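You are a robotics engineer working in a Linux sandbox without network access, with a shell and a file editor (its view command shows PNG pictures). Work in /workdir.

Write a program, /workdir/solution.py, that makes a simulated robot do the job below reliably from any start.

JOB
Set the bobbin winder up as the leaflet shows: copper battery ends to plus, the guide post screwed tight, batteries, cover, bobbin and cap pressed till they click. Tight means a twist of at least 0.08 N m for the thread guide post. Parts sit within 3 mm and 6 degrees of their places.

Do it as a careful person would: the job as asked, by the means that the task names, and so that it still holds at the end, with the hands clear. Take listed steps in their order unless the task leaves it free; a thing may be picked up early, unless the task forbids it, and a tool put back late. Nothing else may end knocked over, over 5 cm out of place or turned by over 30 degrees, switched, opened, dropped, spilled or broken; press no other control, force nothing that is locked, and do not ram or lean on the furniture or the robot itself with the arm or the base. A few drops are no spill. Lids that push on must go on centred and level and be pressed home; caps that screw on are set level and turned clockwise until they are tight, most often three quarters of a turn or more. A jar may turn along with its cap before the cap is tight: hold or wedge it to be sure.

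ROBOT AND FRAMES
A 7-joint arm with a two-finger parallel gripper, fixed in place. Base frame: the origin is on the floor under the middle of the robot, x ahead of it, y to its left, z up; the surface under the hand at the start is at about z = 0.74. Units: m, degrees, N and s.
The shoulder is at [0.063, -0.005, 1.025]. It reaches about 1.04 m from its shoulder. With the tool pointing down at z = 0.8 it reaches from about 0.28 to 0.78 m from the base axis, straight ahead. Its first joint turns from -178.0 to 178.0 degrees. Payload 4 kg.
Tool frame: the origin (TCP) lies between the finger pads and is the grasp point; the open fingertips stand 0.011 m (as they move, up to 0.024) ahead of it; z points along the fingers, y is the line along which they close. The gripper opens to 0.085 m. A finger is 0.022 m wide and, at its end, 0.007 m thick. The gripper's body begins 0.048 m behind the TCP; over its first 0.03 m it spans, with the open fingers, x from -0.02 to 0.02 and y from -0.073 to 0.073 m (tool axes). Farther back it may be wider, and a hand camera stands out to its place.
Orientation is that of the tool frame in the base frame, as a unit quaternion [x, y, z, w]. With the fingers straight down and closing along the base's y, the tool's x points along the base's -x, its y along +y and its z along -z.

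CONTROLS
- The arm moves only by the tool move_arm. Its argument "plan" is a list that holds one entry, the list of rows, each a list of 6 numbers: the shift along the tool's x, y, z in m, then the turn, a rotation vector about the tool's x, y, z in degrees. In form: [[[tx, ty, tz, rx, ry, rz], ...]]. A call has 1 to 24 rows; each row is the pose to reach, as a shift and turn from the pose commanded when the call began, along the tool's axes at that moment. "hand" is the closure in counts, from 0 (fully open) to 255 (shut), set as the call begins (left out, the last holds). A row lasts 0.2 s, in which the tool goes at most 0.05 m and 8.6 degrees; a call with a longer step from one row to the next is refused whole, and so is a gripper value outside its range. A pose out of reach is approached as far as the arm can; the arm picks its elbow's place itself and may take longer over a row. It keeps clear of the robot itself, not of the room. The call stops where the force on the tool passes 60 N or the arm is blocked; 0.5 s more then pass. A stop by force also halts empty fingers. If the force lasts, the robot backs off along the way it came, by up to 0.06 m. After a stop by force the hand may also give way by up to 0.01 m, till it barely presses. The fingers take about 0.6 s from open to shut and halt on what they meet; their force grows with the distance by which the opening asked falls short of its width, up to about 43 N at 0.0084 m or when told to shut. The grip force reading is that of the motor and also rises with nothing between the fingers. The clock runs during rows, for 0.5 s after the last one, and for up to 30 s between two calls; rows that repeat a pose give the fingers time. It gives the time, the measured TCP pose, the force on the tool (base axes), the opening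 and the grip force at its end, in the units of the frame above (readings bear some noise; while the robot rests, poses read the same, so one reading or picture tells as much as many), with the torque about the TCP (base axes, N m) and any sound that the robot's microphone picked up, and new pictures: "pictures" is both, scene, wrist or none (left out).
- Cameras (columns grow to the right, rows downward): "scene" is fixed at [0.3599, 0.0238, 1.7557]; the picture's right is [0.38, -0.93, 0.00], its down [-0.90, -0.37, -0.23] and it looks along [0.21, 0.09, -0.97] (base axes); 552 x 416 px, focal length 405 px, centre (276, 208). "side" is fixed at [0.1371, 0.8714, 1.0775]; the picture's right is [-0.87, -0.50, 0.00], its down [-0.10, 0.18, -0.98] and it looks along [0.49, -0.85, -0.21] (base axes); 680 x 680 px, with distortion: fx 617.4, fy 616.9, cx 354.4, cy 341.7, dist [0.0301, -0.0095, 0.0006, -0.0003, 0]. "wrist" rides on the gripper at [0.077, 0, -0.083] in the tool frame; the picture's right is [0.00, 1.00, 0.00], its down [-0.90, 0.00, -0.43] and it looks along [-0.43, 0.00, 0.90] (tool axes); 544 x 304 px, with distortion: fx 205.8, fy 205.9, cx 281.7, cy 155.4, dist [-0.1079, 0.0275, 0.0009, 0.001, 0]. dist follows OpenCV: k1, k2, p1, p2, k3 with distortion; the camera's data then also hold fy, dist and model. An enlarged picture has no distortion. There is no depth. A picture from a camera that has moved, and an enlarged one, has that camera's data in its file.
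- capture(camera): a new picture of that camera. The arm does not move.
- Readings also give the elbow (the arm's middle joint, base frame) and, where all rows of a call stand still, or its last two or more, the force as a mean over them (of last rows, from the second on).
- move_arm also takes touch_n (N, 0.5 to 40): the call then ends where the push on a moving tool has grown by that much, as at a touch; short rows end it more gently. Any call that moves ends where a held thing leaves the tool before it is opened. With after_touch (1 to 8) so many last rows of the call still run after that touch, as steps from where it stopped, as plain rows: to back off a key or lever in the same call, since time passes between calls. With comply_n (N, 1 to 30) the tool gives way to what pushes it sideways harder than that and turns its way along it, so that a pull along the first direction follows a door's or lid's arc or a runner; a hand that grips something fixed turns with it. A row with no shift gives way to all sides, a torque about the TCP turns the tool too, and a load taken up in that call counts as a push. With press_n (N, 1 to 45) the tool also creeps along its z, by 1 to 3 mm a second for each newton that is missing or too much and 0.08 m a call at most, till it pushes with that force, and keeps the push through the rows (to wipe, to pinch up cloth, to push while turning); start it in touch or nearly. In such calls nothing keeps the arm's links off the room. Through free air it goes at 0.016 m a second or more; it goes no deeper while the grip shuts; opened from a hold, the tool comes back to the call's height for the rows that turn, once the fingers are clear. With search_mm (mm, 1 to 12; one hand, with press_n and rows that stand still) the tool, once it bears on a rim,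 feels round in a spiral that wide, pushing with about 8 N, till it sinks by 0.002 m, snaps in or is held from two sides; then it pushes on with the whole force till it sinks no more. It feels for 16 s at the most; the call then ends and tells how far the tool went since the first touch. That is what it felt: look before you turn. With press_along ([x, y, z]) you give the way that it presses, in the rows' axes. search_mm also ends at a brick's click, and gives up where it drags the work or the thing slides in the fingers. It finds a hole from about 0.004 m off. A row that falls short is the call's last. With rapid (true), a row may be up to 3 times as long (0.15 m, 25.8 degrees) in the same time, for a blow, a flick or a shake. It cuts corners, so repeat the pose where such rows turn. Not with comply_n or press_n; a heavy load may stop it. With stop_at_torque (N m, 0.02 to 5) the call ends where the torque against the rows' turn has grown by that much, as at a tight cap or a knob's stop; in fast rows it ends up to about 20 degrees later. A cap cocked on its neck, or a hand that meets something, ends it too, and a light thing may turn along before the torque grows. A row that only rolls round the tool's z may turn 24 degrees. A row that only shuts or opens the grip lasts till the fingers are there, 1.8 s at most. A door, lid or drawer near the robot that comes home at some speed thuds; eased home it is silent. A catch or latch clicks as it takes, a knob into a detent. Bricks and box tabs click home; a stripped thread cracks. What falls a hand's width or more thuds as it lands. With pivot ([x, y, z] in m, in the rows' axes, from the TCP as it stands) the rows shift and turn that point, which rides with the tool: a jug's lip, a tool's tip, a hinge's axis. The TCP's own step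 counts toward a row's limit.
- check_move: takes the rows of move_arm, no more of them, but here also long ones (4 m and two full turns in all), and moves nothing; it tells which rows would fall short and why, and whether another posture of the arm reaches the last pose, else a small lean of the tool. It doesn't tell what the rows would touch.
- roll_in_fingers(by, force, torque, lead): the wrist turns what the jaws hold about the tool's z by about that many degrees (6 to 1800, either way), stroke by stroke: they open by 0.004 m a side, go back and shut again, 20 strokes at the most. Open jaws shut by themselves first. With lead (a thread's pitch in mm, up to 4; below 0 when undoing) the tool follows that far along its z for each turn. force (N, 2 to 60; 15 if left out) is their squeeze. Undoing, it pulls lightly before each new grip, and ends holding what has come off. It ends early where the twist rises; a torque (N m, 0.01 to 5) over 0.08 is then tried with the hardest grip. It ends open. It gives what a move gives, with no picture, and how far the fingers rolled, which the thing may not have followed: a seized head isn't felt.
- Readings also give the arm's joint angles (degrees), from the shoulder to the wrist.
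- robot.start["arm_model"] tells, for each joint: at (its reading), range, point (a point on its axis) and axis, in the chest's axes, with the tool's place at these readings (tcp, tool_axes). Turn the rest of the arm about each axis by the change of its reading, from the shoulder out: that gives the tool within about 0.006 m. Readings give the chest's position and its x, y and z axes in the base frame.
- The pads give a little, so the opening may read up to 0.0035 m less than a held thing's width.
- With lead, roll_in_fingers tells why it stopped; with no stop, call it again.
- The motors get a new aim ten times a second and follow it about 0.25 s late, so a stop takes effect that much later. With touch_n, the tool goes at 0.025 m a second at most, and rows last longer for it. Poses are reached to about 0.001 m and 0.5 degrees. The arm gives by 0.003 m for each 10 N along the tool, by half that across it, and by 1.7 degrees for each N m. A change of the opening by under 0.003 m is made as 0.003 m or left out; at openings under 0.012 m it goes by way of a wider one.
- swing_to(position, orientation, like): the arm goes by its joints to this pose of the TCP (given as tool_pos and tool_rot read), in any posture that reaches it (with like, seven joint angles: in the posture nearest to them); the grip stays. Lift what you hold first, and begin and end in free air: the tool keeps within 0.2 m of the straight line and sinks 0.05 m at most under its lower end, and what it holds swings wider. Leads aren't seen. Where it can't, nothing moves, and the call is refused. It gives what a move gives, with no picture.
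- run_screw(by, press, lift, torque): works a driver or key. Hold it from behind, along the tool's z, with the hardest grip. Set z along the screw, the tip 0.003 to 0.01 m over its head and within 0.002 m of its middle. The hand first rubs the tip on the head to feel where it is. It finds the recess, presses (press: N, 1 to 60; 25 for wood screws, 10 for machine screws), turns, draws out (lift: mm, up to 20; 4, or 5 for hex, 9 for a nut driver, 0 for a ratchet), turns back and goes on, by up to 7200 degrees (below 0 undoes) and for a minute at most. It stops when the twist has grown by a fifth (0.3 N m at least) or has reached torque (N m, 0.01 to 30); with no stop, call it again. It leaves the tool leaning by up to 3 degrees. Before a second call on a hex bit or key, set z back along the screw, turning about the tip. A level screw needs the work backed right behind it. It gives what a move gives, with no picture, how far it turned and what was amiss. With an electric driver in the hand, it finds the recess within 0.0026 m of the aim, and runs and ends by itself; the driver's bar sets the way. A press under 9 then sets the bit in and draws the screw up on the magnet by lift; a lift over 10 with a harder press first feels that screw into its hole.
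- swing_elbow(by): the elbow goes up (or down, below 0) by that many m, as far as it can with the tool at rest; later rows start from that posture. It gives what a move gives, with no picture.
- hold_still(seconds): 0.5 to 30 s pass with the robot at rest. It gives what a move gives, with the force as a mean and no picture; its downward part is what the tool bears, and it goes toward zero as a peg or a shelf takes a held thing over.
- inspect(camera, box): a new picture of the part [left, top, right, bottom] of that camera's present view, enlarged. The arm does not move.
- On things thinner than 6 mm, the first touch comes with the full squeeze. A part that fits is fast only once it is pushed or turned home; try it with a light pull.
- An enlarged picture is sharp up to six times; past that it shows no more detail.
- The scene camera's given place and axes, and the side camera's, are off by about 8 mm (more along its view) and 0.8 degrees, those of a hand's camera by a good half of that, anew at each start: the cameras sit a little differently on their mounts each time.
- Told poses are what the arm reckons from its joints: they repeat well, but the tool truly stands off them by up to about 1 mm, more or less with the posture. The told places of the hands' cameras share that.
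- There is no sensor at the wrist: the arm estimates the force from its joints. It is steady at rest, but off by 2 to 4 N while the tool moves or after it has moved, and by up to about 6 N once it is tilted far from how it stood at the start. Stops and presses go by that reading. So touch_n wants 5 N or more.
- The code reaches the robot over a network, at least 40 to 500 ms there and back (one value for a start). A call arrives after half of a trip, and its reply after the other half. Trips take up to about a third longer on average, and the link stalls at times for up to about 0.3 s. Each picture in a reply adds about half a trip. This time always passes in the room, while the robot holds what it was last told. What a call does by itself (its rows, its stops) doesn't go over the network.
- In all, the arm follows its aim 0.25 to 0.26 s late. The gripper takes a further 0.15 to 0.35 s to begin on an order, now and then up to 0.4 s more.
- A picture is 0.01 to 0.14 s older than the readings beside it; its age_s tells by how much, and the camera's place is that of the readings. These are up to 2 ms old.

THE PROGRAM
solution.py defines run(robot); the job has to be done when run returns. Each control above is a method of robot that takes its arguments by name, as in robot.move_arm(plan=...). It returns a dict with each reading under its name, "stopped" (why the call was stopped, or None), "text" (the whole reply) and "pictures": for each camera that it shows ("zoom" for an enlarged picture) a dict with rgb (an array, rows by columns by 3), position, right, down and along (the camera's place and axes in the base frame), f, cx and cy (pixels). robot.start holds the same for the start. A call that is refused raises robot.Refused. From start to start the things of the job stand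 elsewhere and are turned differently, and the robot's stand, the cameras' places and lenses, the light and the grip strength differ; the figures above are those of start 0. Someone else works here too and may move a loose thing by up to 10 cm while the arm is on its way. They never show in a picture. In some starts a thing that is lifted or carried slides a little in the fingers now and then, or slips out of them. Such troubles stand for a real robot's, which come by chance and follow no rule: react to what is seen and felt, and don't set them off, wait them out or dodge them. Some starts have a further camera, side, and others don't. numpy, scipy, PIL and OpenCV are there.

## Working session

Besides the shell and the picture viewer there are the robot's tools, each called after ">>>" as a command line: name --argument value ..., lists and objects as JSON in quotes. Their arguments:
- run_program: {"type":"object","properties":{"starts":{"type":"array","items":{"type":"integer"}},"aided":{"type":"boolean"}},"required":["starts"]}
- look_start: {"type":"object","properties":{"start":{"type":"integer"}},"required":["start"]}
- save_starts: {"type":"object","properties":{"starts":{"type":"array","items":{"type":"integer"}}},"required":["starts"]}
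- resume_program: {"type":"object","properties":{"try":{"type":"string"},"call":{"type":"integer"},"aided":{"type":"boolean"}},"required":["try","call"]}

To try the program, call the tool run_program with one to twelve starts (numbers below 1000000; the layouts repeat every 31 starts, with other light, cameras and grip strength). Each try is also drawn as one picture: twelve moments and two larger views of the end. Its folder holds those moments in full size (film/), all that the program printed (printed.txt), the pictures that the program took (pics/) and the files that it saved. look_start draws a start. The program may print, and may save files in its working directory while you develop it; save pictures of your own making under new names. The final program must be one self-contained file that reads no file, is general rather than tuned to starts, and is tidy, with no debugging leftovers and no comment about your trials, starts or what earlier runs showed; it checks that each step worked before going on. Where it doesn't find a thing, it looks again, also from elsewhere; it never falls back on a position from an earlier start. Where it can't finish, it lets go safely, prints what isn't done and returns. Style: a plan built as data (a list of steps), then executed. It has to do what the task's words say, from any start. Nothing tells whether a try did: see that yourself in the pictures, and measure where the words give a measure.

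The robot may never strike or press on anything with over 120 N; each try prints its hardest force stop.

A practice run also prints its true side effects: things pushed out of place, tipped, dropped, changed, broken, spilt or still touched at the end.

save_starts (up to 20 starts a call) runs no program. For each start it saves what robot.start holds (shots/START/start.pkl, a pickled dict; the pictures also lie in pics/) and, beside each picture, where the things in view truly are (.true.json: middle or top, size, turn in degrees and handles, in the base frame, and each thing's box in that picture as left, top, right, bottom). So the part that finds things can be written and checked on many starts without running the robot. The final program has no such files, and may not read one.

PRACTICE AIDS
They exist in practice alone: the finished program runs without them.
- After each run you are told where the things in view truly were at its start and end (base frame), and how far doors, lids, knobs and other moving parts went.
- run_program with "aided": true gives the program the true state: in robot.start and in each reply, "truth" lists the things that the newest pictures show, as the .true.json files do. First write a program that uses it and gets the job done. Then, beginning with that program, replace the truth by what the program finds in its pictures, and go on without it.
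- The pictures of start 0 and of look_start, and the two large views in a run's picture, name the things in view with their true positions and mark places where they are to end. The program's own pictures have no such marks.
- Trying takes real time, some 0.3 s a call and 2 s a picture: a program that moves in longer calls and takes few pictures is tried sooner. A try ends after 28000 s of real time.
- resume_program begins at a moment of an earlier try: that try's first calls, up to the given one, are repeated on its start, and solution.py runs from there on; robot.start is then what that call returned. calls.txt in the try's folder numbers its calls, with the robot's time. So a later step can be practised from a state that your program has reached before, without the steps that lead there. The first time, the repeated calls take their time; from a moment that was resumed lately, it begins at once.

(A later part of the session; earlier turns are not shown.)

```bash
cd /workdir && for f in $(ls src/*.py | head -4); do echo "#### $f"; cat $f; done
```

```text
#### src/10_geom.py
"""Sets up the bobbin winder: batteries, cover, guide post, bobbin, spool and cap.

Every thing is a small painted model that is fitted to the hand camera's pictures. The same models tell which
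grasps and routes are clear. PLAN, near the end, lists the steps; Job carries them out and checks each.
"""
import contextlib
import functools
import itertools
from dataclasses import dataclass

import cv2
import numpy as np
from scipy.spatial.transform import Rotation

MM = 0.001
X, Y, Z = np.eye(3)


class Trouble(Exception):
    """Something did not go as it should."""


class Balked(Trouble):
    """The hand could not get to a pose."""

    def __init__(self, words, goal):
        super().__init__(words)
        self.goal = goal


# ---------------------------------------------------------------- geometry

def unit(v):
    v = np.asarray(v, float)
    return v / np.maximum(np.linalg.norm(v, axis=-1, keepdims=True), 1e-12)


def rotation(vector):
    """The matrix of a rotation vector in degrees."""
    return cv2.Rodrigues(np.radians(vector))[0]


def turn(axis, degrees):
    return rotation(unit(axis) * degrees)


def turn_of(R):
    """The rotation vector of a matrix, in degrees."""
    return Rotation.from_matrix(R).as_rotvec(degrees=True)


def angle(a, b):
    return float(np.degrees(np.arccos(np.clip(unit(a) @ unit(b), -1, 1))))


def heading(v):
    return float(np.degrees(np.arctan2(v[1], v[0])))


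def wrap(degrees):
    return (degrees + 180) % 360 - 180


def align(a, b):
    """The smallest rotation that takes direction a to direction b."""
    axis = np.cross(a, b)
    if np.linalg.norm(axis) < 1e-9:
        axis = np.cross(a, X if abs(a[0]) < 0.9 else Y)
    return turn(axis, angle(a, b))


def grid(middle, half_x, half_y, pitch):
    """Points on a rectangle about a pose, in the plane of its x and y."""
    xs, ys = (np.arange(-(half // pitch), half // pitch + 1) * pitch for half in (half_x, half_y))
    return middle(np.stack(np.meshgrid(xs, ys, 0), -1).reshape(-1, 3))


class Pose:
    """A rigid placement: position p and axes R."""

    def __init__(self, p=(0, 0, 0), R=None):
        self.p = np.array(p, float)
        self.R = np.eye(3) if R is None else np.array(R, float)

    def __matmul__(self, other):
        return Pose(self(other.p), self.R @ other.R)

    def __call__(self, points):
        return np.asarray(points) @ self.R.T + self.p

    @property
    def inv(self):
        return Pose(-self.R.T @ self.p, self.R.T)

    @property
    def axis(self):
        return self.R[:, 2]

    def moved(self, shift):
        return Pose(self.p + shift, self.R)

    def turned(self, R, about=None):
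        about = self.p if about is None else about
        return Pose(about + R @ (self.p - about), R @ self.R)
#### src/20_vision.py


# ---------------------------------------------------------------- shapes and their outlines in a picture

# Each paint is the mix of log red, green and blue in which it stands out from what is around it.
PAINTS = {
    "ground": (0, 0, 0), "chrome": (0, 0, 0), "teal": (-1, 0.6, 0.4), "blue": (-1, 0, 1),
    "copper": (1, -0.2, -0.8), "red": (1.2, -1.4, 0.2), "black": (-1.1, 0, 0.2),
    "white": (-0.3, 0, 0.8), "steel": (-1, 0, 1.2), "mat": (1, -2, 1),
}
PAINT_NAMES = list(PAINTS)
PAINT_MIX = np.array(list(PAINTS.values()), np.float32)
CHROME = PAINT_NAMES.index("chrome")


def lathe(paint, *profile, at=(0, 0)):
    """A convex turned piece from (radius, height) pairs in mm."""
    a = np.linspace(0, 2 * np.pi, 48, endpoint=False)
    rings = [np.c_[at[0] + r * np.cos(a), at[1] + r * np.sin(a), np.full_like(a, z)] for r, z in profile]
    return np.vstack(rings) * MM, PAINT_NAMES.index(paint), max(r for r, _ in profile) * MM


def block(paint, xs, ys, zs, rounding=0.0):
    """A box piece from its ranges in mm, with rounded edges if asked."""
    low, high = np.sort([xs, ys, zs]).T
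    signs = np.array(list(itertools.product((-1, 1), repeat=3)))
    corners = (low + high) / 2 + signs * ((high - low) / 2 - rounding)
    if rounding:
        octant = unit([v for v in itertools.product(range(5), repeat=3) if sum(v) == 4])
        corners = (corners[:, None] + rounding * signs[:, None] * octant).reshape(-1, 3)
    return corners * MM, PAINT_NAMES.index(paint), rounding * MM


class Shape:
    """A thing as a union of painted convex pieces that are stacked along its z, seen before a backdrop."""

    def __init__(self, *pieces, backdrop="ground"):
        self.pieces = pieces
        clouds, paints, roundings = zip(*pieces)
        self.points = np.vstack(clouds)
        self.first = np.cumsum([0] + [len(cloud) for cloud in clouds])
        self.paints = np.array(paints + (PAINT_NAMES.index(backdrop),))
        self.roundings = np.array(roundings)
        self.low = np.array([cloud.min(0) for cloud in clouds])
        self.high = np.array([cloud.max(0) for cloud in clouds])
        self.bounds = self.low.min(0), self.high.max(0)
        self.radius = np.linalg.norm(self.points, axis=1).max()

    def resting(self, spot, R):
        """The pose in which the shape, turned by R, rests on a spot."""
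        return Pose(spot - Z * (self.points @ R[2]).min(), R)

    def distances(self, points):
        """How far each point (rows) is from each piece (columns); below zero inside."""
        def outside(a, b):
            return np.hypot(np.maximum(a, 0), np.maximum(b, 0)) + np.minimum(np.maximum(a, b), 0)

        x, y, z = np.moveaxis(np.abs(points[:, None] - (self.low + self.high) / 2) - (self.high - self.low) / 2, -1, 0)
        return outside(outside(x + self.roundings, y + self.roundings) - self.roundings, z)

    def outline(self, pose, view, spacing):
        """Points along the paint borders that the view shows, about `spacing` pixels apart."""
        eye = pose.inv(view.camera.p)
        gap = np.abs(np.clip(eye, self.low, self.high) - eye)
        order = np.lexsort((-np.hypot(gap[:, 0], gap[:, 1]), -gap[:, 2].round(6)))
        pixels, depth = view.project(pose(self.points))
        pixels = np.clip(pixels, -5000, 5000)
        labels = np.full(view.size[::-1], -1, np.int16)
        rows = []
        for k in order if depth.min() > 0.02 else ():
            own = pixels[self.first[k]:self.first[k + 1]].astype(np.float32)
            hull = self.first[k] + cv2.convexHull(own, returnPoints=False)[:, 0]
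            cv2.fillConvexPoly(labels, (pixels[hull] * 16).round().astype(np.int32), int(k), shift=4)
            after = np.roll(hull, -1)
            ends = np.cumsum(np.linalg.norm(pixels[after] - pixels[hull], axis=1))
            at = np.arange(spacing / 2, ends[-1], spacing)
            i = np.searchsorted(ends, at)
            begin = np.r_[0, ends][i]
            rows.append(np.c_[np.full(len(at), k), hull[i], after[i], (at - begin) / (ends[i] - begin)])
        rows = np.vstack(rows) if rows else np.zeros((0, 4))
        piece, a, b = rows[:, :3].astype(int).T
        local = self.points[a] + rows[:, 3:] * (self.points[b] - self.points[a])
        pixel, _ = view.project(pose(local))
        normal = unit(pixels[b] - pixels[a])[:, ::-1] * (1, -1)
        inner, outer = (labels[tuple(np.clip((pixel + side * normal).round().astype(int), 0,
                                             np.array(view.size) - 1).T[::-1])] for side in (-1.5, 1.5))
        keep = (inner == piece) & (self.paints[outer] != self.paints[piece]) & view.shows(pose(local))
        paints = self.paints[piece], self.paints[outer]
        mix = PAINT_MIX[paints[0]] - PAINT_MIX[paints[1]]
        mix[(paints[0] == CHROME) & (outer < 0)] = 0
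        return Outline(local[keep], pixel[keep], normal[keep], mix[keep], rows[keep])


class Outline:
    """Border points: place on the shape, pixel, outward normal and the colour step to expect."""

    def __init__(self, local, pixel, normal, mix, rows):
        self.local, self.pixel, self.normal, self.mix, self.rows = local, pixel, normal, mix, rows

    def __len__(self):
        return len(self.local)


class View:
    """An enlarged picture. `mount` is the camera's error; `blocks` are (pose, low, high) boxes in front of it."""

    def __init__(self, picture, mount=None, blocks=()):
        self.rgb = cv2.GaussianBlur(np.asarray(picture["rgb"], np.float32), (0, 0), 0.7)
        self.size = self.rgb.shape[1::-1]
        axes = Rotation.from_matrix(np.c_[picture["right"], picture["down"], picture["along"]]).as_matrix()
        self.told = Pose(picture["position"], axes)
        self.mount = mount or Pose()
        self.f = picture["f"]
        self.centre = np.array([picture["cx"], picture["cy"]]) - 0.5
        self.blocks = blocks
        self.lenience = 0.0  # how much a step of another colour than the expected one counts

    @property
    def camera(self):
        return self.told @ self.mount

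    def project(self, points):
        seen = self.camera.inv(points)
        depth = seen[..., 2]
        return seen[..., :2] / np.maximum(depth, 1e-3)[..., None] * self.f + self.centre, depth

    def on_level(self, pixel, height):
        """Where the ray through a pixel meets a level plane."""
        camera = self.camera
        ray = camera.R @ np.r_[(pixel - self.centre) / self.f, 1]
        return camera.p + ray * (height - camera.p[2]) / ray[2]

    def scale(self, point):
        """Pixels per metre at a point."""
        return self.f / max(self.project(point)[1], 0.02)

    def shows(self, points):
        """Which points are in the picture and not behind a block."""
        pixel, depth = self.project(points)
        free = (depth > 0) & np.all((pixel > 3) & (pixel < np.array(self.size) - 4), axis=-1)
        for pose, low, high in self.blocks:
            eye = pose.inv(self.camera.p)
            ray = pose.inv(points) - eye + 1e-9
            t0, t1 = (low - eye) / ray, (high - eye) / ray
            enter, leave = np.minimum(t0, t1).max(-1), np.maximum(t0, t1).min(-1)
            free &= ~((enter < leave) & (enter < 1) & (leave > 0))
        return free

    def sample(self, pixels):
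        pixels = pixels.astype(np.float32)
        return cv2.remap(self.rgb, pixels[..., 0], pixels[..., 1], cv2.INTER_LINEAR, borderMode=cv2.BORDER_REPLICATE)

    def tints(self, points):
        """The log colours at which points show."""
        return np.log(self.sample(self.project(points)[0][None])[0] + 10)

    def edges(self, outline, reach):
        """Look up to `reach` pixels along each normal for the expected step: its offset and how clear it is."""
        pad = 3
        n = int(np.ceil(reach)) + pad
        steps = np.arange(-n, n + 1)
        line = outline.pixel[:, None] + steps[None, :, None] * outline.normal[:, None]
        along = outline.normal[:, None, ::-1] * (1, -1)
        colours = sum(self.sample(line + s * along) for s in (-1.5, 0, 1.5)) / 3
        logs = np.log(colours + 10)
        drop = logs[:, :-4] - logs[:, 4:]
        any_colour = np.where(outline.mix.any(1), self.lenience, 0.4)[:, None] * np.linalg.norm(drop, axis=-1)
        step = np.maximum(np.einsum("ijk,ik->ij", drop, outline.mix), any_colour)
        peak = (step[:, 1:-1] >= step[:, :-2]) & (step[:, 1:-1] > step[:, 2:])
        near = np.exp(-0.5 * (steps[pad:-pad] / max(reach, 2)) ** 2)
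        merit = np.where(peak, np.sqrt(np.clip(step[:, 1:-1], 0, 0.6)), 0) * near
        best = merit.argmax(1) + pad
        each = np.arange(len(best))
        clear = np.where(merit.max(1) > 0, np.clip((step[each, best - 2] - 0.03) / 0.12, 0, 1), 0)
        around = colours[each[:, None], best[:, None] + np.arange(-pad, pad + 1)]
        slope = np.maximum(np.einsum("ijk,ik->ij", np.diff(around, axis=1), around[:, -1] - around[:, 0]), 0) ** 2
        fine = slope @ np.arange(0.5 - pad, pad) / (slope.sum(1) + 1e-9)
        return steps[best] + fine, clear
#### src/25_fit.py


def scan(shape, turns, spots, view, blur):
    """How well a view bears out the shape in each of the turns (rows), resting on each of the spots (columns)."""
    middle = spots.mean(0)
    sigma = max(0.8, blur * view.scale(middle))
    logs = cv2.GaussianBlur(np.log(view.rgb + 10), (0, 0), sigma)
    slopes = [cv2.Sobel(logs, -1, dx, 1 - dx, scale=0.32 * np.hypot(sigma, 1)) for dx in (1, 0)]
    scores = np.zeros((len(turns), len(spots)))
    for k, R in enumerate(turns):
        pose = shape.resting(middle, R)
        outline = shape.outline(pose, view, max(2.0, shape.radius * view.scale(middle) / 6))
        if len(outline) < 8:
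            continue
        pixels = view.project((spots - middle)[:, None] + pose(outline.local))[0].astype(np.float32)
        drop = -sum(cv2.remap(slope, pixels, None, cv2.INTER_LINEAR) * normal[:, None].astype(np.float32)
                    for slope, normal in zip(slopes, outline.normal.T))
        step = np.einsum("ijk,jk->ij", drop, outline.mix)
        painted = outline.mix.any(1)
        step[:, ~painted] = 0.3 * np.abs(drop[:, ~painted].sum(-1))
        weight = np.where(painted, 1, 0.4)
        votes = np.tanh(step / 0.2) * weight / weight.sum()
        lopsided = np.linalg.norm(votes @ (outline.normal - weight @ outline.normal / weight.sum()), axis=1)
        scores[k] = votes.sum(1) - lopsided
    return scores


def support(shape, pose, views):
    """The share of the shape's borders that the views bear out."""
    shares = []
    for view in views:
        scale = view.scale(pose.p) * MM
        outline = shape.outline(pose, view, 4)
        if len(outline) < 12:
            return 0.0
        slack = max(1.2, (0.22 + 7 * min(shape.radius, 0.06)) * scale)
        offset, clear = view.edges(outline, 2 * slack)
        weight = np.where(outline.mix.any(1), 1, 0.4)
        shares.append(weight @ (clear * np.exp(-0.5 * (offset / slack) ** 2)) / weight.sum())
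    return float(np.mean(shares))


def likeliest(pairs):
    """Of (support, pose) pairs, the one with the most support."""
    return max(pairs, key=lambda pair: pair[0], default=(0.0, None))


def fit(shape, pose, views, reaches, give=(0.02, 0.02, 0.02, 30, 30, 30), frame=None, anchor=None, mount=False):
    """Move a shape till its borders lie on the edges in the views.

    `reaches` are the search widths of the rounds in mm. `give` is how far the pose may leave `anchor`
    (three shifts in m, three turns in degrees) along the axes `frame`. With `mount`, the error of the hand
    camera's mounting is found along with the pose and left in the views.
    """
    anchor = anchor or pose
    frame = np.eye(3) if frame is None else frame
    prior = np.zeros((12, 12))
    prior[:6, :6] = np.kron(np.eye(2), frame.T) / np.r_[give[:3], np.radians(give[3:])][:, None]
    prior[6:, 6:] = np.diag([1 / 0.005] * 3 + [1 / 0.01] * 3) * (1 if mount else 1e6)
    for reach in reaches:
        matches = []
        for view in views:
            pixels = max(2.0, reach * MM * view.scale(pose.p))
            outline = shape.outline(pose, view, 5)
            if len(outline):
                offset, clear = view.edges(outline, pixels)
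                matches.append((view, outline, outline.pixel + offset[:, None] * outline.normal, clear, pixels))
        for _ in range(4):
            own = views[0].mount
            state = np.r_[pose.p - anchor.p, np.radians(turn_of(pose.R @ anchor.R.T)), own.p, np.radians(turn_of(own.R))]
            state[6:] *= mount
            H, g = prior.T @ prior, prior.T @ prior @ state
            for view, outline, found, clear, pixels in matches:
                points, camera = pose(outline.local), view.camera
                pixel, depth = view.project(points)
                miss = np.sum((pixel - found) * outline.normal, axis=1)
                pull = np.c_[outline.normal * view.f, -np.sum((pixel - view.centre) * outline.normal, axis=1)]
                pull /= np.maximum(depth, 0.02)[:, None]
                world = pull @ camera.R.T
                J = np.c_[world, np.cross(points - pose.p, world), -pull, -np.cross(camera.inv(points), pull)]
                soft = max(0.7, pixels / 4)
                weight = clear / (1 + (miss / soft) ** 2) / (4 * soft ** 2)
                H += J.T @ (J * weight[:, None])
                g += J.T @ (miss * weight)
            step = -np.linalg.solve(H, g)
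            pose = Pose(pose.p + step[:3], Rotation.from_rotvec(step[3:6]).as_matrix() @ pose.R)
            if mount:
                own = own @ Pose(step[6:9], Rotation.from_rotvec(step[9:]).as_matrix())
                for view in views:
                    view.mount = own
    return pose
#### src/30_models.py


# ---------------------------------------------------------------- the winder and its parts (sizes in mm)

BAY, SPINDLE, STUD, PIN = (48, 2), (-12, -24), (-66, -26), (-52, 24)
SLOTS = (BAY[1] - 12.8, BAY[1] + 12.8)
BARE = (-10, 22), (-40, -4), (-78, 4)


def winder_shape():
    """The winder; its origin is the middle of its deck, and x points to the battery bay."""
    x = BAY[0]
    pieces = [block("white", (-95, 95), (-50, 50), (-30, 0), 5.8),
              lathe("teal", (7.9, 0), (7.9, 7.4), at=SPINDLE),
              lathe("chrome", (3, 7.4), (3, 17.7), (1.8, 19.7), at=SPINDLE),
              lathe("chrome", (7.1, 0), (7.1, 2.9), at=STUD),
              lathe("chrome", (2.6, 2.9), (2.6, 10), (2, 11), at=STUD),
              lathe("chrome", (3, 0), (3, 52), (1.7, 54), at=PIN)]
    for side, y in zip((-1, 1), SLOTS):
        pieces += [block("black", (x + side * 26.5, x + side * 30), (BAY[1] - 23.8, BAY[1] + 23.8), (0, 15.6)),
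                   block("black", (x - 14, x + 1.7), (y - 7, y + 7), (0.1, 0.1)),
                   block("copper", (x + 1.7, x + 14), (y - 7, y + 7), (0.1, 0.1)),
                   block("white", (x + 4.5, x + 11.5), (y - 1, y + 1), (0.2, 0.2)),
                   block("white", (x + 7, x + 9), (y - 3.5, y + 3.5), (0.2, 0.2)),
                   block("white", (x - 11.2, x - 4.8), (y - 1, y + 1), (0.2, 0.2))]
        for end in (-1, 1):
            span = (x + end * 15.1, x + end * 20.9)
            pieces.append(block("chrome", span, (y - 7.6, y + 7.6), (0, 3.7)))
            pieces += [block("black", span, (y + s * 7.6, y + s * 10.6), (0, 11.3)) for s in (-1, 1)]
    return Shape(*pieces)


WINDER = winder_shape()
BATTERY = Shape(lathe("blue", (6.6, -25), (7.2, -24.4), (7.2, 11)), lathe("copper", (7.2, 11), (7.2, 23.5), (6.4, 24.3)))
COVER = Shape(block("teal", (-33.7, 33.7), (-27.3, 27.3), (-12, 12.6), 3.4))
POST = Shape(lathe("chrome", (7, -16), (7, -7)), lathe("chrome", (7, -7), (10, -4.8), (3, -2.8)),
             lathe("chrome", (3, -1.9), (10, 0.1)), lathe("black", (10, 0.1), (11, 2.6), (11, 16)))
BOBBIN = Shape(lathe("steel", (10.35, -4.9)), lathe("steel", (4.3, -4.9), (4.3, 5.8)), lathe("steel", (10.35, 5.85)),
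               lathe("black", (3.2, 5.9)))
SPOOL = Shape(lathe("black", (3.6, -21.1)), lathe("white", (16, -21), (16, -18)), lathe("red", (15, -18), (15, 18)),
              lathe("white", (16, 18), (16, 21)), lathe("black", (3.6, 21.1)))
CAP = Shape(lathe("teal", (15, -8), (15, -6.2), (8.6, -3.9)), lathe("teal", (8.6, -3.9), (8.2, 7), (7.2, 8)),
            lathe("black", (3.2, 8.1)))
MAT = Shape(block("mat", (-120, 120), (-270, 270), (-9, 0)))
LEAFLET = Shape(block("white", (0, 2), (-210, 210), (0, 282)))
SHIRT = Shape(lathe("teal", (95, 0), (95, 25), (50, 70)))
```

```bash
cd /workdir && for f in src/35_kinds.py src/40_arm.py src/50_room.py; do echo "#### $f"; cat $f; done
```

```text
#### src/35_kinds.py


@dataclass(frozen=True)
class Grip:
    """A way to take a thing; lengths are in mm.

    across: the thing's axis along which the fingers close. at: where on its z they do.
    bite: how far the fingertips go past that point. depth: how far down its z from there the pads may reach.
    steepest: the greatest slant of the fingers to its z.
    """
    across: str
    width: float
    bite: float
    at: float = 0
    depth: float = 99
    steepest: float = 180

    def tools(self, slants):
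        """The tool's poses in the thing's axes."""
        facing = Pose(R={"x": turn(Z, 90), "y": np.eye(3), "z": turn(X, 90)}[self.across])
        for slant, flip in itertools.product((0,) if self.across == "z" else slants, (0, 180)):
            R = DOWN @ turn(Y, slant) @ turn(Z, flip)
            corner = self.bite * np.cos(np.radians(slant)) + 11 * np.sin(np.radians(slant))
            point = (self.at + max(0, corner - self.depth) * (slant < 70)) * MM * Z
            if slant <= self.steepest:
                yield facing @ Pose(point + R[:, 2] * (self.bite * MM - fingertip(self.width * MM)), R)


@dataclass(frozen=True, eq=False)
class Kind:
    """What is known beforehand of a kind of thing; lengths are in mm.

    grain: the pitch at which it is searched for.
    rests: the ways it may lie, as (tilt, first heading, last heading) from the mat's heading.
    grips: the best first. stopovers: the ways to set it down for a new grasp, as (tilt, headings, height).
    berth: extra room that the hand gives it. slack: by how much the fingers open to let it go.
    """
    shape: Shape
    grain: float
    rests: tuple
    grips: tuple = ()
    stopovers: tuple = ()
    is_round: bool = True
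    berth: float = 0
    slack: float = 8

    def turns(self, pitch, ahead):
        """The orientations to try in a search."""
        step = np.clip(np.degrees(1.5 * pitch / self.shape.radius), 2, 30)
        return np.array([turn(Z, ahead + swing) @ turn(Y, tilt) @ turn(Z, spin) for tilt, first, last in self.rests
                         for spin in ((0, 90) if tilt and not self.is_round else (0,))
                         for swing in np.arange(first, last + 1e-6, step)])

    def spins(self):
        """The turns about its own z that leave it as it was."""
        return [Pose(R=turn(Z, a)) for a in range(0, 360, 15 if self.is_round else 180)]


UPRIGHT, UPENDED = (0, 0, 0), (180, 0, 0)
STAND, LAY = (0, (0,), 0), (90, (-50, 0, 50), 0)
LEAN = (42, (-120, -60, 0, 60, 120, 180), 0)  # a flat part tips back onto its base from this
LAY_ANYHOW = (90, (-130, -90, 0, 90, 130), 5)
KINDS = {
    "mat": Kind(MAT, 12, ((0, -90, 90),)),
    "leaflet": Kind(LEAFLET, 8, ((20, -24, 24),), berth=6),
    "shirt": Kind(SHIRT, 20, (UPRIGHT,)),
    "winder": Kind(WINDER, 7, ((0, 0, 359),)),
    "battery": Kind(BATTERY, 5, ((90, 0, 359),),
                    (Grip("y", 14.4, 4), Grip("z", 50, 4)), (LAY, LAY_ANYHOW), berth=-2.5, slack=4),
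    "cover": Kind(COVER, 6, ((0, 0, 179), (90, 0, 179)),
                  (Grip("y", 55.2, 4), Grip("x", 68, 4)), ((0, (0, 90), 0), LAY, LAY_ANYHOW), is_round=False),
    "post": Kind(POST, 4, (UPRIGHT, (90, 0, 359), (115, 0, 359), UPENDED),
                 (Grip("y", 21.6, 6.5, at=9), Grip("z", 32, 6.5)), (STAND, LAY, LAY_ANYHOW)),
    "bobbin": Kind(BOBBIN, 4, (UPRIGHT, (35, 0, 359), (90, 0, 179)),
                   (Grip("y", 20.2, 3.3, depth=3.8), Grip("z", 11, 3.3)), (STAND, LEAN, LAY)),
    "spool": Kind(SPOOL, 5, (UPRIGHT, (90, 0, 179)),
                  (Grip("y", 31.4, 8, at=10), Grip("z", 42, 8)), (STAND, LAY, LAY_ANYHOW)),
    "cap": Kind(CAP, 4, (UPRIGHT, (35, 0, 359), (117, 0, 359), UPENDED),
                (Grip("y", 16.4, 5, at=3, depth=6, steepest=65), Grip("y", 30, 4, at=-7)),
                (STAND, LEAN, LAY, LAY_ANYHOW)),
}
#### src/40_arm.py


# ---------------------------------------------------------------- the arm and its hand camera

SHOULDER = np.array([0.06, 0, 1.025])
UPPER_ARM, FOREARM, WRIST_TO_TCP = 0.4208, 0.3143, 0.3095
WIDE_OPEN = 0.0853
DOWN = np.diag([-1.0, 1, -1])


def fingertip(width):
    """How far the fingertips stand ahead of the TCP at an opening."""
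    splay = 0.0371 - (0.085 - width) / 2
    return 0.0107 + 0.95 * (np.sqrt(0.0568 ** 2 - splay ** 2) - 0.043)


def finger_boxes(width):
    """The fingers and their links as (low, high) boxes in the tool's axes."""
    tip, half = fingertip(width) / MM, width / 2 / MM
    sections = [(11, half, half + 8, tip - 5, tip), (11, half, half + 10.5, tip - 12, tip - 5),
                (11, half, half + 13, tip - 38, tip - 12), (14, half, half + 31, tip - 56, tip - 38),
                (20, half, max(half + 31, 64), -95, tip - 56)]
    return [np.sort([(-x, side * y0, z0), (x, side * y1, z1)], axis=0) * MM
            for x, y0, y1, z0, z1 in sections for side in (-1, 1)]


BODY_BOXES = np.array([[(-20, -38, -95), (20, 38, -48)], [(-42, -42, -360), (42, 42, -95)],
                       [(-55, -20, -118), (-26, 20, -80)], [(38, -15, -125), (96, 15, -79)],
                       [(30, -49, -158), (76, 49, -134)]]) * MM


@functools.lru_cache(maxsize=None)
def hand_points(millimetres):
    """Points on the surface of the hand at an opening, closer together near the fingertips."""
    clouds = []
    for low, high in [*finger_boxes(millimetres * MM), *BODY_BOXES]:
        spacing = np.interp(-high[2], (0, 0.04, 0.1), (0.004, 0.007, 0.016))
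        lines = [np.linspace(a, b, 2 + int((b - a) / spacing)) for a, b in zip(low, high)]
        points = np.stack(np.meshgrid(*lines), -1).reshape(-1, 3)
        clouds.append(points[np.any((points == low) | (points == high), axis=1)])
    return np.vstack(clouds)


def outward(point):
    """The level direction from the shoulder to a point."""
    return unit((point - SHOULDER) * (1, 1, 0))


def stance(pose):
    """A tool pose as position, lean and roll. The roll is nil with the camera on the far side."""
    lean = align(-Z, pose.axis)
    return np.r_[pose.p, turn_of(lean)[:2], wrap(heading(lean.T @ pose.R[:, 0]) - heading(outward(pose.p)))]


def between(start, goal, step, degrees=8):
    """Evenly spaced tool poses up to a goal, rolling the way that keeps the last joint off its stops."""
    def pose_at(s):
        return Pose(s[:3], rotation([s[3], s[4], 0]) @ turn(Z, s[5] + heading(outward(s[:3])) + 180) @ DOWN)

    a, b = stance(start), stance(goal)
    rough = [pose_at(s) for s in np.linspace(a, b, 9)]
    swing = 8 * max(np.linalg.norm(turn_of(p.R.T @ q.R)) for p, q in zip(rough, rough[1:]))
    count = int(max(np.linalg.norm(goal.p - start.p) / step, swing / degrees)) + 1
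    return [pose_at(s) for s in np.linspace(a, b, count + 1)[1:]]


def posture(pose):
    """About the joint angles that reach a tool pose with the elbow up."""
    wrist = pose.p - WRIST_TO_TCP * pose.axis - SHOULDER
    span = np.linalg.norm(wrist)
    at_shoulder, at_wrist = (np.degrees(np.arccos(np.clip((a * a + span * span - b * b) / (2 * a * span), -1, 1)))
                             for a, b in ((UPPER_ARM, FOREARM), (FOREARM, UPPER_ARM)))
    hand = (turn(Z, heading(wrist)) @ turn(Y, angle(wrist, Z) + at_wrist)).T @ pose.axis
    return [heading(wrist), angle(wrist, Z) - at_shoulder, 0, at_shoulder + at_wrist, 0, heading(hand[::-2]), stance(pose)[5]]


def strain(pose, allowance=0.0):
    """How awkward a tool pose is for the arm: about 1 is much, and infinite is too much."""
    span, tilt = np.linalg.norm(pose.p - WRIST_TO_TCP * pose.axis - SHOULDER), angle(pose.axis, -Z)
    if not 0.29 - 0.02 * allowance < span < 0.728 + 0.005 * allowance or tilt > 66 + 5 * allowance:
        return np.inf
    swivel, pitch, _, _, _, bend, roll = posture(pose)
    if max(abs(swivel) / 100, abs(bend) / 108) > 1 + 0.055 * allowance:
        return np.inf
    if abs(roll) > 145 + 15 * allowance or pitch < 8 - 6 * allowance:
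        return np.inf
    return ((tilt / 60) ** 2 + (roll / 145) ** 4 + 0.1 * (roll / 145) ** 2 + 0.5 * (max(0, span - 0.69) / 0.04) ** 2
            + np.interp(bend, (-10, 30), (0.5, 0)) + np.interp(pitch, (8, 20), (0.3, 0))
            + np.interp(abs(swivel), (60, 100), (0, 0.4)) * (1 + 2 * (roll / 145) ** 2))


class Arm:
    """The robot's controls in terms of poses. Rows start from the measured pose, which takes out its lag."""

    def __init__(self, robot):
        self.robot = robot
        self.clicks = 0
        self.gripped = 0.0  # the width of what the fingers shut on
        self.read(robot.start)
        self.lens = robot.start["pictures"]["wrist"]
        self.eye = self.pose.inv @ View(self.lens).told
        self.mount = Pose()

    def read(self, reply):
        self.pose = Pose(reply["tool_pos"], Rotation.from_quat(reply["tool_rot"]).as_matrix())
        self.width, self.joints = reply["width"], reply["joint angles"]
        self.clicks += "snap" in reply["text"]
        return reply

    def follow(self, poses, **options):
        """Go through poses. Tells whether a touch that was asked for ended the move."""
        for first in range(0, len(poses), 22):
            steps = [self.pose.inv @ pose for pose in poses[first:first + 22]]
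            rows = [np.r_[step.p, turn_of(step.R)].tolist() for step in steps + steps[-1:]]
            reply = self.read(self.robot.move_arm(plan=[rows], **options))
            if self.width < self.gripped - 0.004:
                self.gripped = 0.0
                raise Trouble("the part has slipped out of the fingers")
            if "as much as was asked" in (reply["stopped"] or ""):
                return True
            if reply["stopped"]:
                raise Trouble(reply["stopped"])
            if "out of reach" in reply["text"]:
                raise Balked("a pose was out of reach", poses[-1])
        return False

    def move(self, goal, step=0.03):
        self.follow(between(self.pose, goal, step))

    def feel(self, goal, force, step=0.002):
        """Creep toward a goal till the push has grown by `force`. Tells whether it has."""
        step = max(step, np.linalg.norm(goal.p - self.pose.p) / 21.5)
        return self.follow(between(self.pose, goal, step), touch_n=force)

    def jaws(self, width):
        counts = int(np.clip(round(255 * (1 - width / WIDE_OPEN)), 0, 255))
        self.read(self.robot.move_arm(plan=[[[0] * 6] * 2], hand=counts))
        self.gripped = 0.0 if width else self.width

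    def twist(self, degrees, torque):
        """One clockwise stroke on a screw head, ending open. Tells whether the twist rose to `torque`."""
        reply = self.read(self.robot.roll_in_fingers(by=degrees, force=25, torque=torque, lead=1.3))
        self.gripped = 0.0
        return "twist" in (reply["stopped"] or "")

    def raise_elbow(self):
        """Bring the elbow back up if it has drifted aside. Tells whether all joints then have room."""
        if abs(self.joints[2]) > 30:
            self.read(self.robot.swing_elbow(by=0.3))
        return np.all(np.abs(self.joints)[[2, 4, 6]] < (90, 120, 165))

    def swing(self, goal):
        """Go to a pose by the joints, into the posture with the elbow up. Tells whether the arm could."""
        position, orientation = goal.p.tolist(), Rotation.from_matrix(goal.R).as_quat().tolist()
        try:
            self.read(self.robot.swing_to(position=position, orientation=orientation, like=posture(goal)))
        except self.robot.Refused:
            return False
        return True

    def aimed(self, target, distance, tilt, side=0):
        """The tool pose that shows a target well above the fingers in the picture."""
        R = turn(Z, heading(outward(target)) + side + 180) @ DOWN @ turn(Y, tilt)
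        ray = R @ self.eye.R @ unit([0, -0.22, 1])
        return Pose(target - distance * ray - R @ self.eye.p, R)

    def look(self, point=None, size=None):
        """The hand camera's whole view, or the part of it that shows `size` metres about a point."""
        whole = np.array(self.lens["rgb"].shape[1::-1], float)
        middle, half = whole / 2, whole / 2
        if point is not None:
            seen = (self.pose @ self.eye @ self.mount).inv(point)
            ray = seen[:2] / seen[2]
            k1, k2 = self.lens["dist"][:2]
            middle = ray * (1 + k1 * (ray @ ray) + k2 * (ray @ ray) ** 2) * self.lens["f"]
            half = half * np.clip(size / seen[2] * self.lens["f"] / whole[1], 1 / 6, 1)
            middle = np.clip(middle + (self.lens["cx"], self.lens["cy"]), half, whole - half)
        reply = self.robot.inspect(camera="wrist", box=np.r_[middle - half, middle + half].tolist())
        self.clicks += "snap" in reply["text"]
        blocks = [(self.pose, low - 0.7 * MM, high + 0.7 * MM) for low, high in finger_boxes(self.width)]
        return View(reply["pictures"]["zoom"], self.mount, blocks)
#### src/50_room.py


# ---------------------------------------------------------------- what is on the table

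SQUARE = (0.02, 0.02, 2e-4, 0.1, 0.1, 20)  # how far a fit may move a part that rests squarely


class Thing:
    """A thing on the table. Its pose is None while unknown; once mounted, `seat` is its pose on the winder."""

    def __init__(self, name):
        self.name, self.kind, self.shape = name, KINDS[name], KINDS[name].shape
        self.pose = self.seat = None
        self.fast = False


class Room:
    """The things as last seen: what they stand on, and how near the hand may come."""

    def __init__(self, part_names):
        self.table = 0.74
        self.mat, self.leaflet, self.shirt, self.winder = map(Thing, ("mat", "leaflet", "shirt", "winder"))
        self.parts = [Thing(name) for name in part_names]
        self.vacated = []  # where the batteries lay: their chocks stay there
        self.plus = {}  # for each battery slot, the way along the winder's x to its plus mark
        self.white = np.zeros(3)  # the log colour of the winder's deck

    def known(self):
        """The things whose poses are known; mounted parts go where the winder goes."""
        for part in self.parts:
            if part.seat:
                part.pose = self.winder.pose and self.winder.pose @ part.seat
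        return [t for t in (self.mat, self.leaflet, self.shirt, self.winder, *self.parts) if t.pose is not None]

    def ground(self, points, without=None):
        """The points set down on what is under them: the table, the mat or the winder's deck."""
        heights = np.full(len(points), self.table)
        for base in (self.mat, self.winder):
            if base.pose is not None and base is not without:
                heights[np.all(np.abs(base.pose.inv(points)[:, :2]) < base.shape.high[0, :2], axis=1)] = base.pose.p[2]
        return np.c_[points[:, :2], heights]

    def gaps(self, points, without=()):
        """The distances from a cloud of points to the table and to each thing near it."""
        gaps = [points[:, 2].min() - self.table]
        for thing in self.known():
            if thing not in without:
                local = thing.pose.inv(points)
                low, high = thing.shape.bounds
                near = local[np.all((local > low - 0.025) & (local < high + 0.025), axis=1)]
                if len(near):
                    gaps.append(thing.shape.distances(near).min() - thing.kind.berth * MM)
        return np.array(gaps)

    def elbow_room(self, spots, without=()):
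        """For each spot on the ground, the distance to the nearest thing that stands on the table or mat."""
        room = np.full(len(spots), 0.2)
        for thing in self.known():
            if thing is not self.mat and thing not in without:
                room = np.minimum(room, thing.shape.distances(thing.pose.inv(spots + 0.006 * Z)).min(1))
        return room

    def looks(self, thing):
        """The shape that a thing shows; the winder's takes in the parts mounted on it."""
        if thing is not self.winder:
            return thing.shape
        return Shape(*WINDER.pieces, *((part.seat(points), paint, 0) for part in self.parts if part.seat
                                       for points, paint, _ in part.shape.pieces))

    def read_deck(self, views):
        """Find the end of each battery slot that bears the copper plus mark, and note how white shows."""
        def tint(x, y):
            points = self.winder.pose(grid(Pose((x * MM, y * MM, 0)), 0.004, 0.006, 0.002))
            return np.mean([view.tints(points) for view in views], axis=(0, 1))

        self.plus = {y: 1 if (tint(BAY[0] + 8, y) - tint(BAY[0] - 8, y)) @ PAINTS["copper"] > 0 else -1 for y in SLOTS}
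        self.white = np.median([tint(x, y) for x, y in BARE], axis=0)

    def vet_cover(self, cover, score, pose, views):
        """A cover has to be teal inside its outline. Its top is smooth, while its hollow side shows edges."""
        inside = grid(pose, 0.028, 0.022, 0.002)
        if np.median([(view.tints(inside) - self.white) @ PAINTS["teal"] for view in views]) < 0.12:
            return 0.0, pose
        sides = [pose, pose @ Pose(R=turn(X, 180))]
        for (side, other), view in itertools.product((sides, sides[::-1]), views):
            if angle(side.axis, view.camera.p - side.p) < 60:
                face = grid(side.moved(0.012 * side.axis), 0.027, 0.021, MM)
                steps = sum(np.abs(view.tints(face + MM * way) - view.tints(face - MM * way)) for way in side.R.T[:2])
                return score, side if np.percentile(steps, 97) < 0.45 else other
        return score, max(sides, key=lambda side: side.axis @ (cover.pose or pose).axis)

    def survey(self, thing, view, spots, pitch):
        """The orientations tried, and how well each fits the view at each spot."""
        ahead = heading(outward(spots.mean(0)) if self.mat.pose is None else self.mat.pose.R[:, 0])
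        turns = thing.kind.turns(pitch, ahead)
        return turns, scan(self.looks(thing), turns, spots, view, 0.6 * pitch)

    def hypotheses(self, thing, view, spots, pitch):
        """Differing poses that suit a view, resting about the spots: the best few, and the best of each tilt."""
        spots = self.ground(spots, without=thing)
        turns, scores = self.survey(thing, view, spots, pitch)
        rank, taken = scores.max(1), []
        for k in np.argsort(-rank):
            new_tilt = all(abs(turns[k, 2, 2] - R[2, 2]) > 0.01 for R in taken)
            new_turn = all(np.linalg.norm(turns[k] - R) > 0.6 for R in taken) and len(taken) < 4
            if rank[k] >= 0.55 * rank.max() > 0 and (new_tilt or new_turn):
                taken.append(turns[k])
                yield self.looks(thing).resting(spots[scores[k].argmax()], turns[k])

    def settled(self, thing, pose, views, reaches):
        """The support and the pose of a thing that is fitted as resting squarely."""
        shape = self.looks(thing)
        pose = fit(shape, pose, views, reaches, SQUARE if thing in self.parts else (0.02, 0.02, 0.003, 0.3, 0.3, 20))
        return support(shape, pose, views), pose

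    def propped(self, part, pose, views, reaches, lean):
        """The same for a part that may lean on something, which counts as a little less likely."""
        pose = pose.turned(rotation(lean)).moved(0.7 * part.shape.radius * np.radians(np.linalg.norm(lean)) * Z)
        pose = fit(part.shape, pose, views, reaches, (0.02, 0.02, 0.002 * len(views), 12, 12, 20))
        points = pose(part.shape.points)
        sunk = self.table - points[:, 2].min()
        if sunk > 0:
            pose = fit(part.shape, pose.moved(sunk * Z), views, reaches[-3:], SQUARE)
        return support(part.shape, pose, views) - 0.08, pose

    def recognise(self, thing, views, spots, pitch):
        """The support and the best pose of a thing about the spots. A part's best fits are begun anew from near by."""
        def best(count):
            return [pose for _, pose in sorted(found, key=lambda pair: -pair[0])[:count]]

        reaches, thorough = pitch / MM * np.array([2, 1.3, 0.7, 0.4, 0.25]), len(views) > 1
        found = [self.settled(thing, pose, views, reaches)
                 for view in views for pose in self.hypotheses(thing, view, spots, pitch)]
        if thing.name == "post":
            found += [self.settled(thing, pose.turned(turn(Z, 180), pose(0.008 * Z)), views, reaches)
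                      for pose in best(3)]
        if thing in self.parts:
            level = [X, Y, -X, -Y] * thorough
            found += [self.settled(thing, pose.moved(0.002 * way).turned(turn(Z, swing)), views, reaches)
                      for pose in best(2) for way in level for swing in (-7, 7)]
            found += [self.propped(thing, pose, views, reaches, 9 * way)
                      for pose in best(1 + thorough) for way in (0 * Z, *level)]
        score, pose = likeliest(found)
        return self.vet_cover(thing, score, pose, views) if pose and thing.name == "cover" else (score, pose)

    def candidates(self, thing, view, count):
        """The likeliest places of a thing in a wide view, best first."""
        pitch = thing.kind.grain * MM
        spots = self.ground(grid(self.mat.pose, 0.29, 0.46, pitch), without=thing)
        spots = spots[view.shows(spots) & (self.elbow_room(spots) > 0.004)]
        if self.leaflet.pose is not None:
            behind = self.leaflet.pose.inv(spots)
            spots = spots[(behind[:, 0] < 0) | (np.abs(behind[:, 1]) > LEAFLET.high[0, 1])]
        off_mat = MAT.distances(self.mat.pose.inv(spots))[:, 0]
        scores = self.survey(thing, view, spots, pitch)[1].max(0) * np.interp(off_mat, (0.09, 0.2), (1, 0.6))
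        for _ in range(count):
            best = spots[scores.argmax()]
            yield best
            scores[np.linalg.norm(spots - best, axis=1) < max(0.02, 0.7 * thing.shape.radius)] = -1

    def free_spots(self, part):
        """Three roomy places on the mat, within easy reach, to set a part down."""
        spots = grid(self.mat.pose, 0.095, 0.245, 0.019)
        room = self.elbow_room(spots, (part,))
        for place in self.vacated:
            room = np.minimum(room, np.linalg.norm((spots - place)[:, :2], axis=1) - 0.02)
        reach = np.linalg.norm((spots - SHOULDER)[:, :2], axis=1)
        merit = np.where(room > part.shape.radius + 0.005, np.minimum(room, 0.08) - 0.2 * np.abs(reach - 0.55), -1)
        for _ in range(3):
            if merit.max() > -1:
                best = spots[merit.argmax()]
                yield best
                merit[np.linalg.norm(spots - best, axis=1) < 0.07] = -1
```

```bash
cd /workdir && cat src/60_pilot.py
```

```text
# ---------------------------------------------------------------- getting about and finding things

SURE, LIKELY = 0.65, 0.42  # support at which a search ends at once, and at which a thing counts as seen


class Hold:
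    """A part between the fingers: its pose in the tool's axes, its width, and the opening that goes round it."""

    def __init__(self, part, pose, width, gape):
        self.part, self.pose, self.width, self.gape = part, pose, width, gape
        self.seen = None  # the pose as the camera makes it out
        self.clearness = 0.0  # the support for that when the part was taken

    @property
    def openings(self):
        return self.width, self.width + self.part.kind.slack * MM


class Pilot:
    """Moves the hand about clear of everything, and keeps the room's things measured."""

    def __init__(self, robot, part_names):
        self.arm, self.room = Arm(robot), Room(part_names)
        self.scene = View(robot.start["pictures"]["scene"])
        self.hold = None
        self.shunned = []  # tool poses that the hand has failed to get to

    def awkwardness(self, tool, openings, without=(), least=1 * MM):
        """The arm's strain at a pose, plus a price for coming near things; infinite if it cannot be."""
        cost = strain(tool)
        if cost < np.inf:
            gaps = self.room.gaps(tool(np.vstack([hand_points(round(w / MM)) for w in openings])), without)
            cost += 0.4 * np.sum(np.maximum(0, 1 - (gaps - least) / 0.008) ** 2) if gaps.min() > least else np.inf
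        return cost + 1.5 * sum(np.linalg.norm(tool.p - pose.p) < 0.08 and np.linalg.norm(tool.R - pose.R) < 0.6
                                for pose in self.shunned)

    def route(self, start, goal):
        """The lowest and straightest poses from start to goal at which the hand and its load stay clear."""
        cloud, without = hand_points(round(self.arm.width / MM)), ()
        if self.hold:
            cloud, without = np.vstack([cloud, self.hold.pose(self.hold.part.shape.points)]), (self.hold.part,)

        def gap(pose):
            return self.room.gaps(pose(cloud), without).min()

        wanted = min(0.015, gap(start) - MM, gap(goal) - MM)
        for back, level in itertools.product((0, 0.06, 0.13), (0, 0.11, 0.14, 0.17, 0.21, 0.27)):
            stops = [start, *(self.above(pose, level, back) for pose in (start, goal) if level or back), goal]
            poses = [pose for a, b in zip(stops, stops[1:]) for pose in between(a, b, 0.03)]
            if all(strain(pose, allowance=1) < np.inf and gap(pose) > wanted for pose in poses):
                return poses
        raise Balked("no clear route was found", goal)

    def above(self, pose, level, back=0.0):
        """A pose lifted to at least a level over the table, and drawn back toward the robot."""
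        return pose.moved(Z * max(0, self.room.table + level - pose.p[2]) - back * outward(pose.p))

    def rise(self, level):
        """Lift the hand toward a level over the table, as far as the arm can."""
        for back in (0, 0.04, -0.04):
            if self.arm.pose.p[2] < self.room.table + level - 0.01:
                with contextlib.suppress(Balked):
                    self.arm.move(self.above(self.arm.pose, level, back), step=0.015)

    def travel(self, goal):
        """Go to a pose. If there is no route, or the arm winds itself up on it, it is lifted and swung over."""
        arm = self.arm
        with contextlib.suppress(Balked):
            arm.follow(self.route(arm.pose, goal))
            if arm.raise_elbow():
                return
        self.rise(0.22)
        lofts = [self.above(goal, level, back) for level in (0.25, 0.2) for back in (0.1, 0.05, 0, -0.05)]
        loft = min(lofts, key=lambda pose: self.awkwardness(pose, [arm.width], least=0.02))
        if arm.pose.p[2] < self.room.table + 0.18 or strain(loft) == np.inf or not arm.swing(loft):
            raise Balked("the arm could not swing round", goal)
        arm.follow(self.route(arm.pose, goal))

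    def look(self, point, size, over_winder=False):
        """An enlarged view that knows what stands in its way."""
        view = self.arm.look(point, size)
        if self.hold and over_winder:
            view.blocks.append((self.arm.pose @ self.hold.pose, *self.hold.part.shape.bounds))
        return view

    def viewpoints(self, target, distance, sides=(0,), shifts=(0,)):
        """The easiest poses, shifted sideways, that show a target; the nearest first, and none if none can be."""
        def cost(poses):
            return sum(self.awkwardness(pose, [self.arm.width], least=0.015) for pose in poses)

        middles = [self.arm.aimed(target, distance, tilt, side) for tilt in range(-6, 48, 8) for side in sides]
        poses = min(([middle.moved(middle.R[:, 1] * shift) for shift in shifts] for middle in middles), key=cost)
        return sorted(poses, key=lambda pose: np.linalg.norm(pose.p - self.arm.pose.p)) if cost(poses) < np.inf else []

    def views_from(self, poses, target, size):
        views = []
        for pose in poses:
            self.travel(pose)
            views.append(self.look(target, size, over_winder=True))
        return views

    def close_views(self, target, size):
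        """Two views of a point from side by side."""
        for distance in (0.21, 0.27):
            poses = self.viewpoints(target, distance, (0, 35, -35, 70, -70), (-0.045, 0.045))
            if poses:
                return self.views_from(poses, target, size)
        raise Trouble("a place could not be looked at from close by")

    def vantages(self, places=((-0.02, 0, 0.46), (0, 0.2, 0.36), (0, -0.2, 0.36), (0.14, 0, 0.47), (-0.12, 0, 0.38))):
        """High poses that show the mat, its ends, and what is behind and before it, from (x, y, distance)."""
        mat = self.room.mat.pose
        for x, y, distance in places:
            target = mat([x, y, 0])
            side = np.clip(wrap(heading(mat.R[:, 0]) - heading(outward(target))), -40, 40)
            yield from self.viewpoints(target, distance, [side])

    def find_mat(self):
        """Look first where the scene camera looks, then to either side of that."""
        arm, room = self.arm, self.room
        hint = self.scene.on_level(self.scene.centre, room.table)
        self.rise(0.36)
        for swing in (0, 35, -35, 70, -70):
            target = SHOULDER * (1, 1, 0) + 0.6 * turn(Z, swing) @ outward(hint) + room.table * Z
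            if not arm.swing(arm.aimed(target, 0.48, 14)):
                continue
            score, pose = room.recognise(room.mat, [arm.look()], grid(Pose(target), 0.25, 0.25, 0.012), 0.012)
            if score > LIKELY:
                room.mat.pose = pose if pose.R[:, 0] @ outward(pose.p) > 0 else pose.turned(turn(Z, 180))
                return
        raise Trouble("the mat was not found")

    def map_surroundings(self):
        """Measure the mat, the leaflet behind it and the shirt beside it."""
        room = self.room
        for vantage in self.vantages(((0.1, 0, 0.47), (0.18, 0.1, 0.42), (0.18, -0.1, 0.42))):
            self.travel(vantage)
            wide = self.arm.look()
            mat = room.mat.pose = fit(MAT, Pose((*room.mat.pose.p[:2], room.table + 0.009), room.mat.pose.R), [wide],
                                      (20, 12, 6, 3), give=(0.05, 0.05, 1e-4, 0.01, 0.01, 10))
            spots = room.ground(grid(mat, 0.4, 0.6, 0.02))
            scores = room.survey(room.shirt, wide, spots, 0.02)[1][0]
            room.shirt.pose = Pose(spots[scores.argmax()]) if scores.max() > 0.4 else room.shirt.pose
            behind = grid(mat.moved(0.2 * mat.R[:, 0]), 0.1, 0.25, 0.008)
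            score, pose = room.recognise(room.leaflet, [wide], behind, 0.008)
            if score > LIKELY:
                room.leaflet.pose = pose
                return

    def touch_deck(self):
        """The height of the winder's deck, felt with the shut fingertips on a bare part of it."""
        arm, deck = self.arm, self.room.winder.pose
        tips, tools = hand_points(0), []
        for spot, lean, roll in itertools.product(BARE, (0, 10, 20), range(-90, 91, 30)):
            point = deck(np.r_[spot, 5] * MM)
            R = turn(np.cross(outward(point), Z), lean) @ turn(Z, heading(outward(point)) + roll + 180) @ DOWN
            tools.append(Pose(point - fingertip(0) * R[:, 2], R))
        tool = min(tools, key=lambda pose: self.awkwardness(pose, [0]))
        arm.jaws(0)
        self.travel(tool.moved(0.04 * Z))
        arm.move(tool.moved(0.018 * Z))
        touched = arm.feel(tool.moved(-0.028 * Z), 6)
        height = arm.pose(tips)[:, 2].min()
        arm.move(tool.moved(0.06 * Z))
        arm.jaws(WIDE_OPEN)
        if not touched:
            raise Trouble("the winder's deck was not felt")
        return height

    def calibrate(self):
        """Find how the hand camera sits on its mount, and the table's height, by viewing and touching the winder."""
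        arm, room, winder, views = self.arm, self.room, self.room.winder, []
        middle = winder.pose.p
        for poses in (self.viewpoints(middle, 0.4), self.viewpoints(middle, 0.25, shifts=(-0.11, 0.11)),
                      *(self.viewpoints(middle, 0.22, [side]) or self.viewpoints(middle, 0.27, [side / 2]) for side in (80, -80))):
            views += self.views_from(poses, middle, 0.2)
        winder.pose = fit(WINDER, winder.pose, views, (22, 16, 11, 7, 4, 2, 1), (0.02, 0.02, 3e-4, 0.1, 0.1, 10), mount=True)
        if support(WINDER, winder.pose, views) < SURE:
            raise Trouble("the views of the winder do not agree")
        deck = self.touch_deck()
        winder.pose = fit(WINDER, winder.pose, views, (1, 3, 2, 1, 0.6), (0.02, 0.02, 1e-5, 0.02, 0.02, 10),
                          anchor=Pose((*winder.pose.p[:2], deck), turn(Z, heading(winder.pose.R[:, 0]))), mount=True)
        arm.mount = views[0].mount
        room.read_deck(views)
        foot = deck + WINDER.bounds[0][2]
        room.table = min(foot, foot - 0.009, key=lambda level: abs(level - room.table))

    def seek(self, thing, not_at=()):
        """Search the table for a thing, from one vantage after another."""
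        thing.pose, pitch, best = None, thing.kind.grain * MM / 3, (LIKELY, None)
        for vantage in self.vantages():
            self.travel(vantage)
            for spot in self.room.candidates(thing, self.arm.look(), 6):
                if all(np.linalg.norm((spot - place)[:2]) > 0.02 for place in not_at) and best[0] < SURE:
                    view = self.arm.look(spot, 2.2 * thing.shape.radius + 0.02)
                    found = self.room.recognise(thing, [view], grid(Pose(spot), 9 * pitch, 9 * pitch, pitch), pitch)
                    best = likeliest([best, found])
            if best[0] >= SURE:
                break
        thing.pose = best[1]
        if not thing.pose:
            raise Trouble(f"the {thing.name} was not found")

    def locate(self, thing):
        """Measure a thing from close by; search for it if it is not where it was last seen."""
        pitch, not_at = thing.kind.grain * MM / 3, []
        for _ in range(4):
            if thing.pose is None:
                self.seek(thing, not_at[1:])
            place = thing.pose.p
            views = self.close_views(place, 2 * thing.shape.radius + 0.035)
            score, pose = self.room.recognise(thing, views, grid(Pose(place), 0.022, 0.022, pitch), pitch)
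            if score > LIKELY:
                thing.pose = pose
                return
            thing.pose = None
            not_at.append(place)
        raise Trouble(f"the {thing.name} was not found")

    def confirm(self, thing, point, size):
        """Check in one view that a thing is still in its place, and touch its pose up. Tells whether it is."""
        shape, view = self.room.looks(thing), self.look(point, size, over_winder=True)
        pose = fit(shape, thing.pose, [view], (4, 2.5, 1.5, 0.8, 0.5), give=(0.01, 0.01, 1e-4, 0.02, 0.02, 5))
        if support(shape, pose, [view]) < LIKELY:
            return False
        thing.pose = pose
        return True

    def survey(self):
        """Find everything before anything is touched. A part that is missed is sought again at its step."""
        self.room.winder.pose = None
        self.find_mat()
        self.map_surroundings()
        self.seek(self.room.winder)
        self.calibrate()
        self.map_surroundings()
        for part in sorted(self.room.parts, key=lambda part: -part.shape.radius):
            with contextlib.suppress(Trouble):
                self.seek(part)
```

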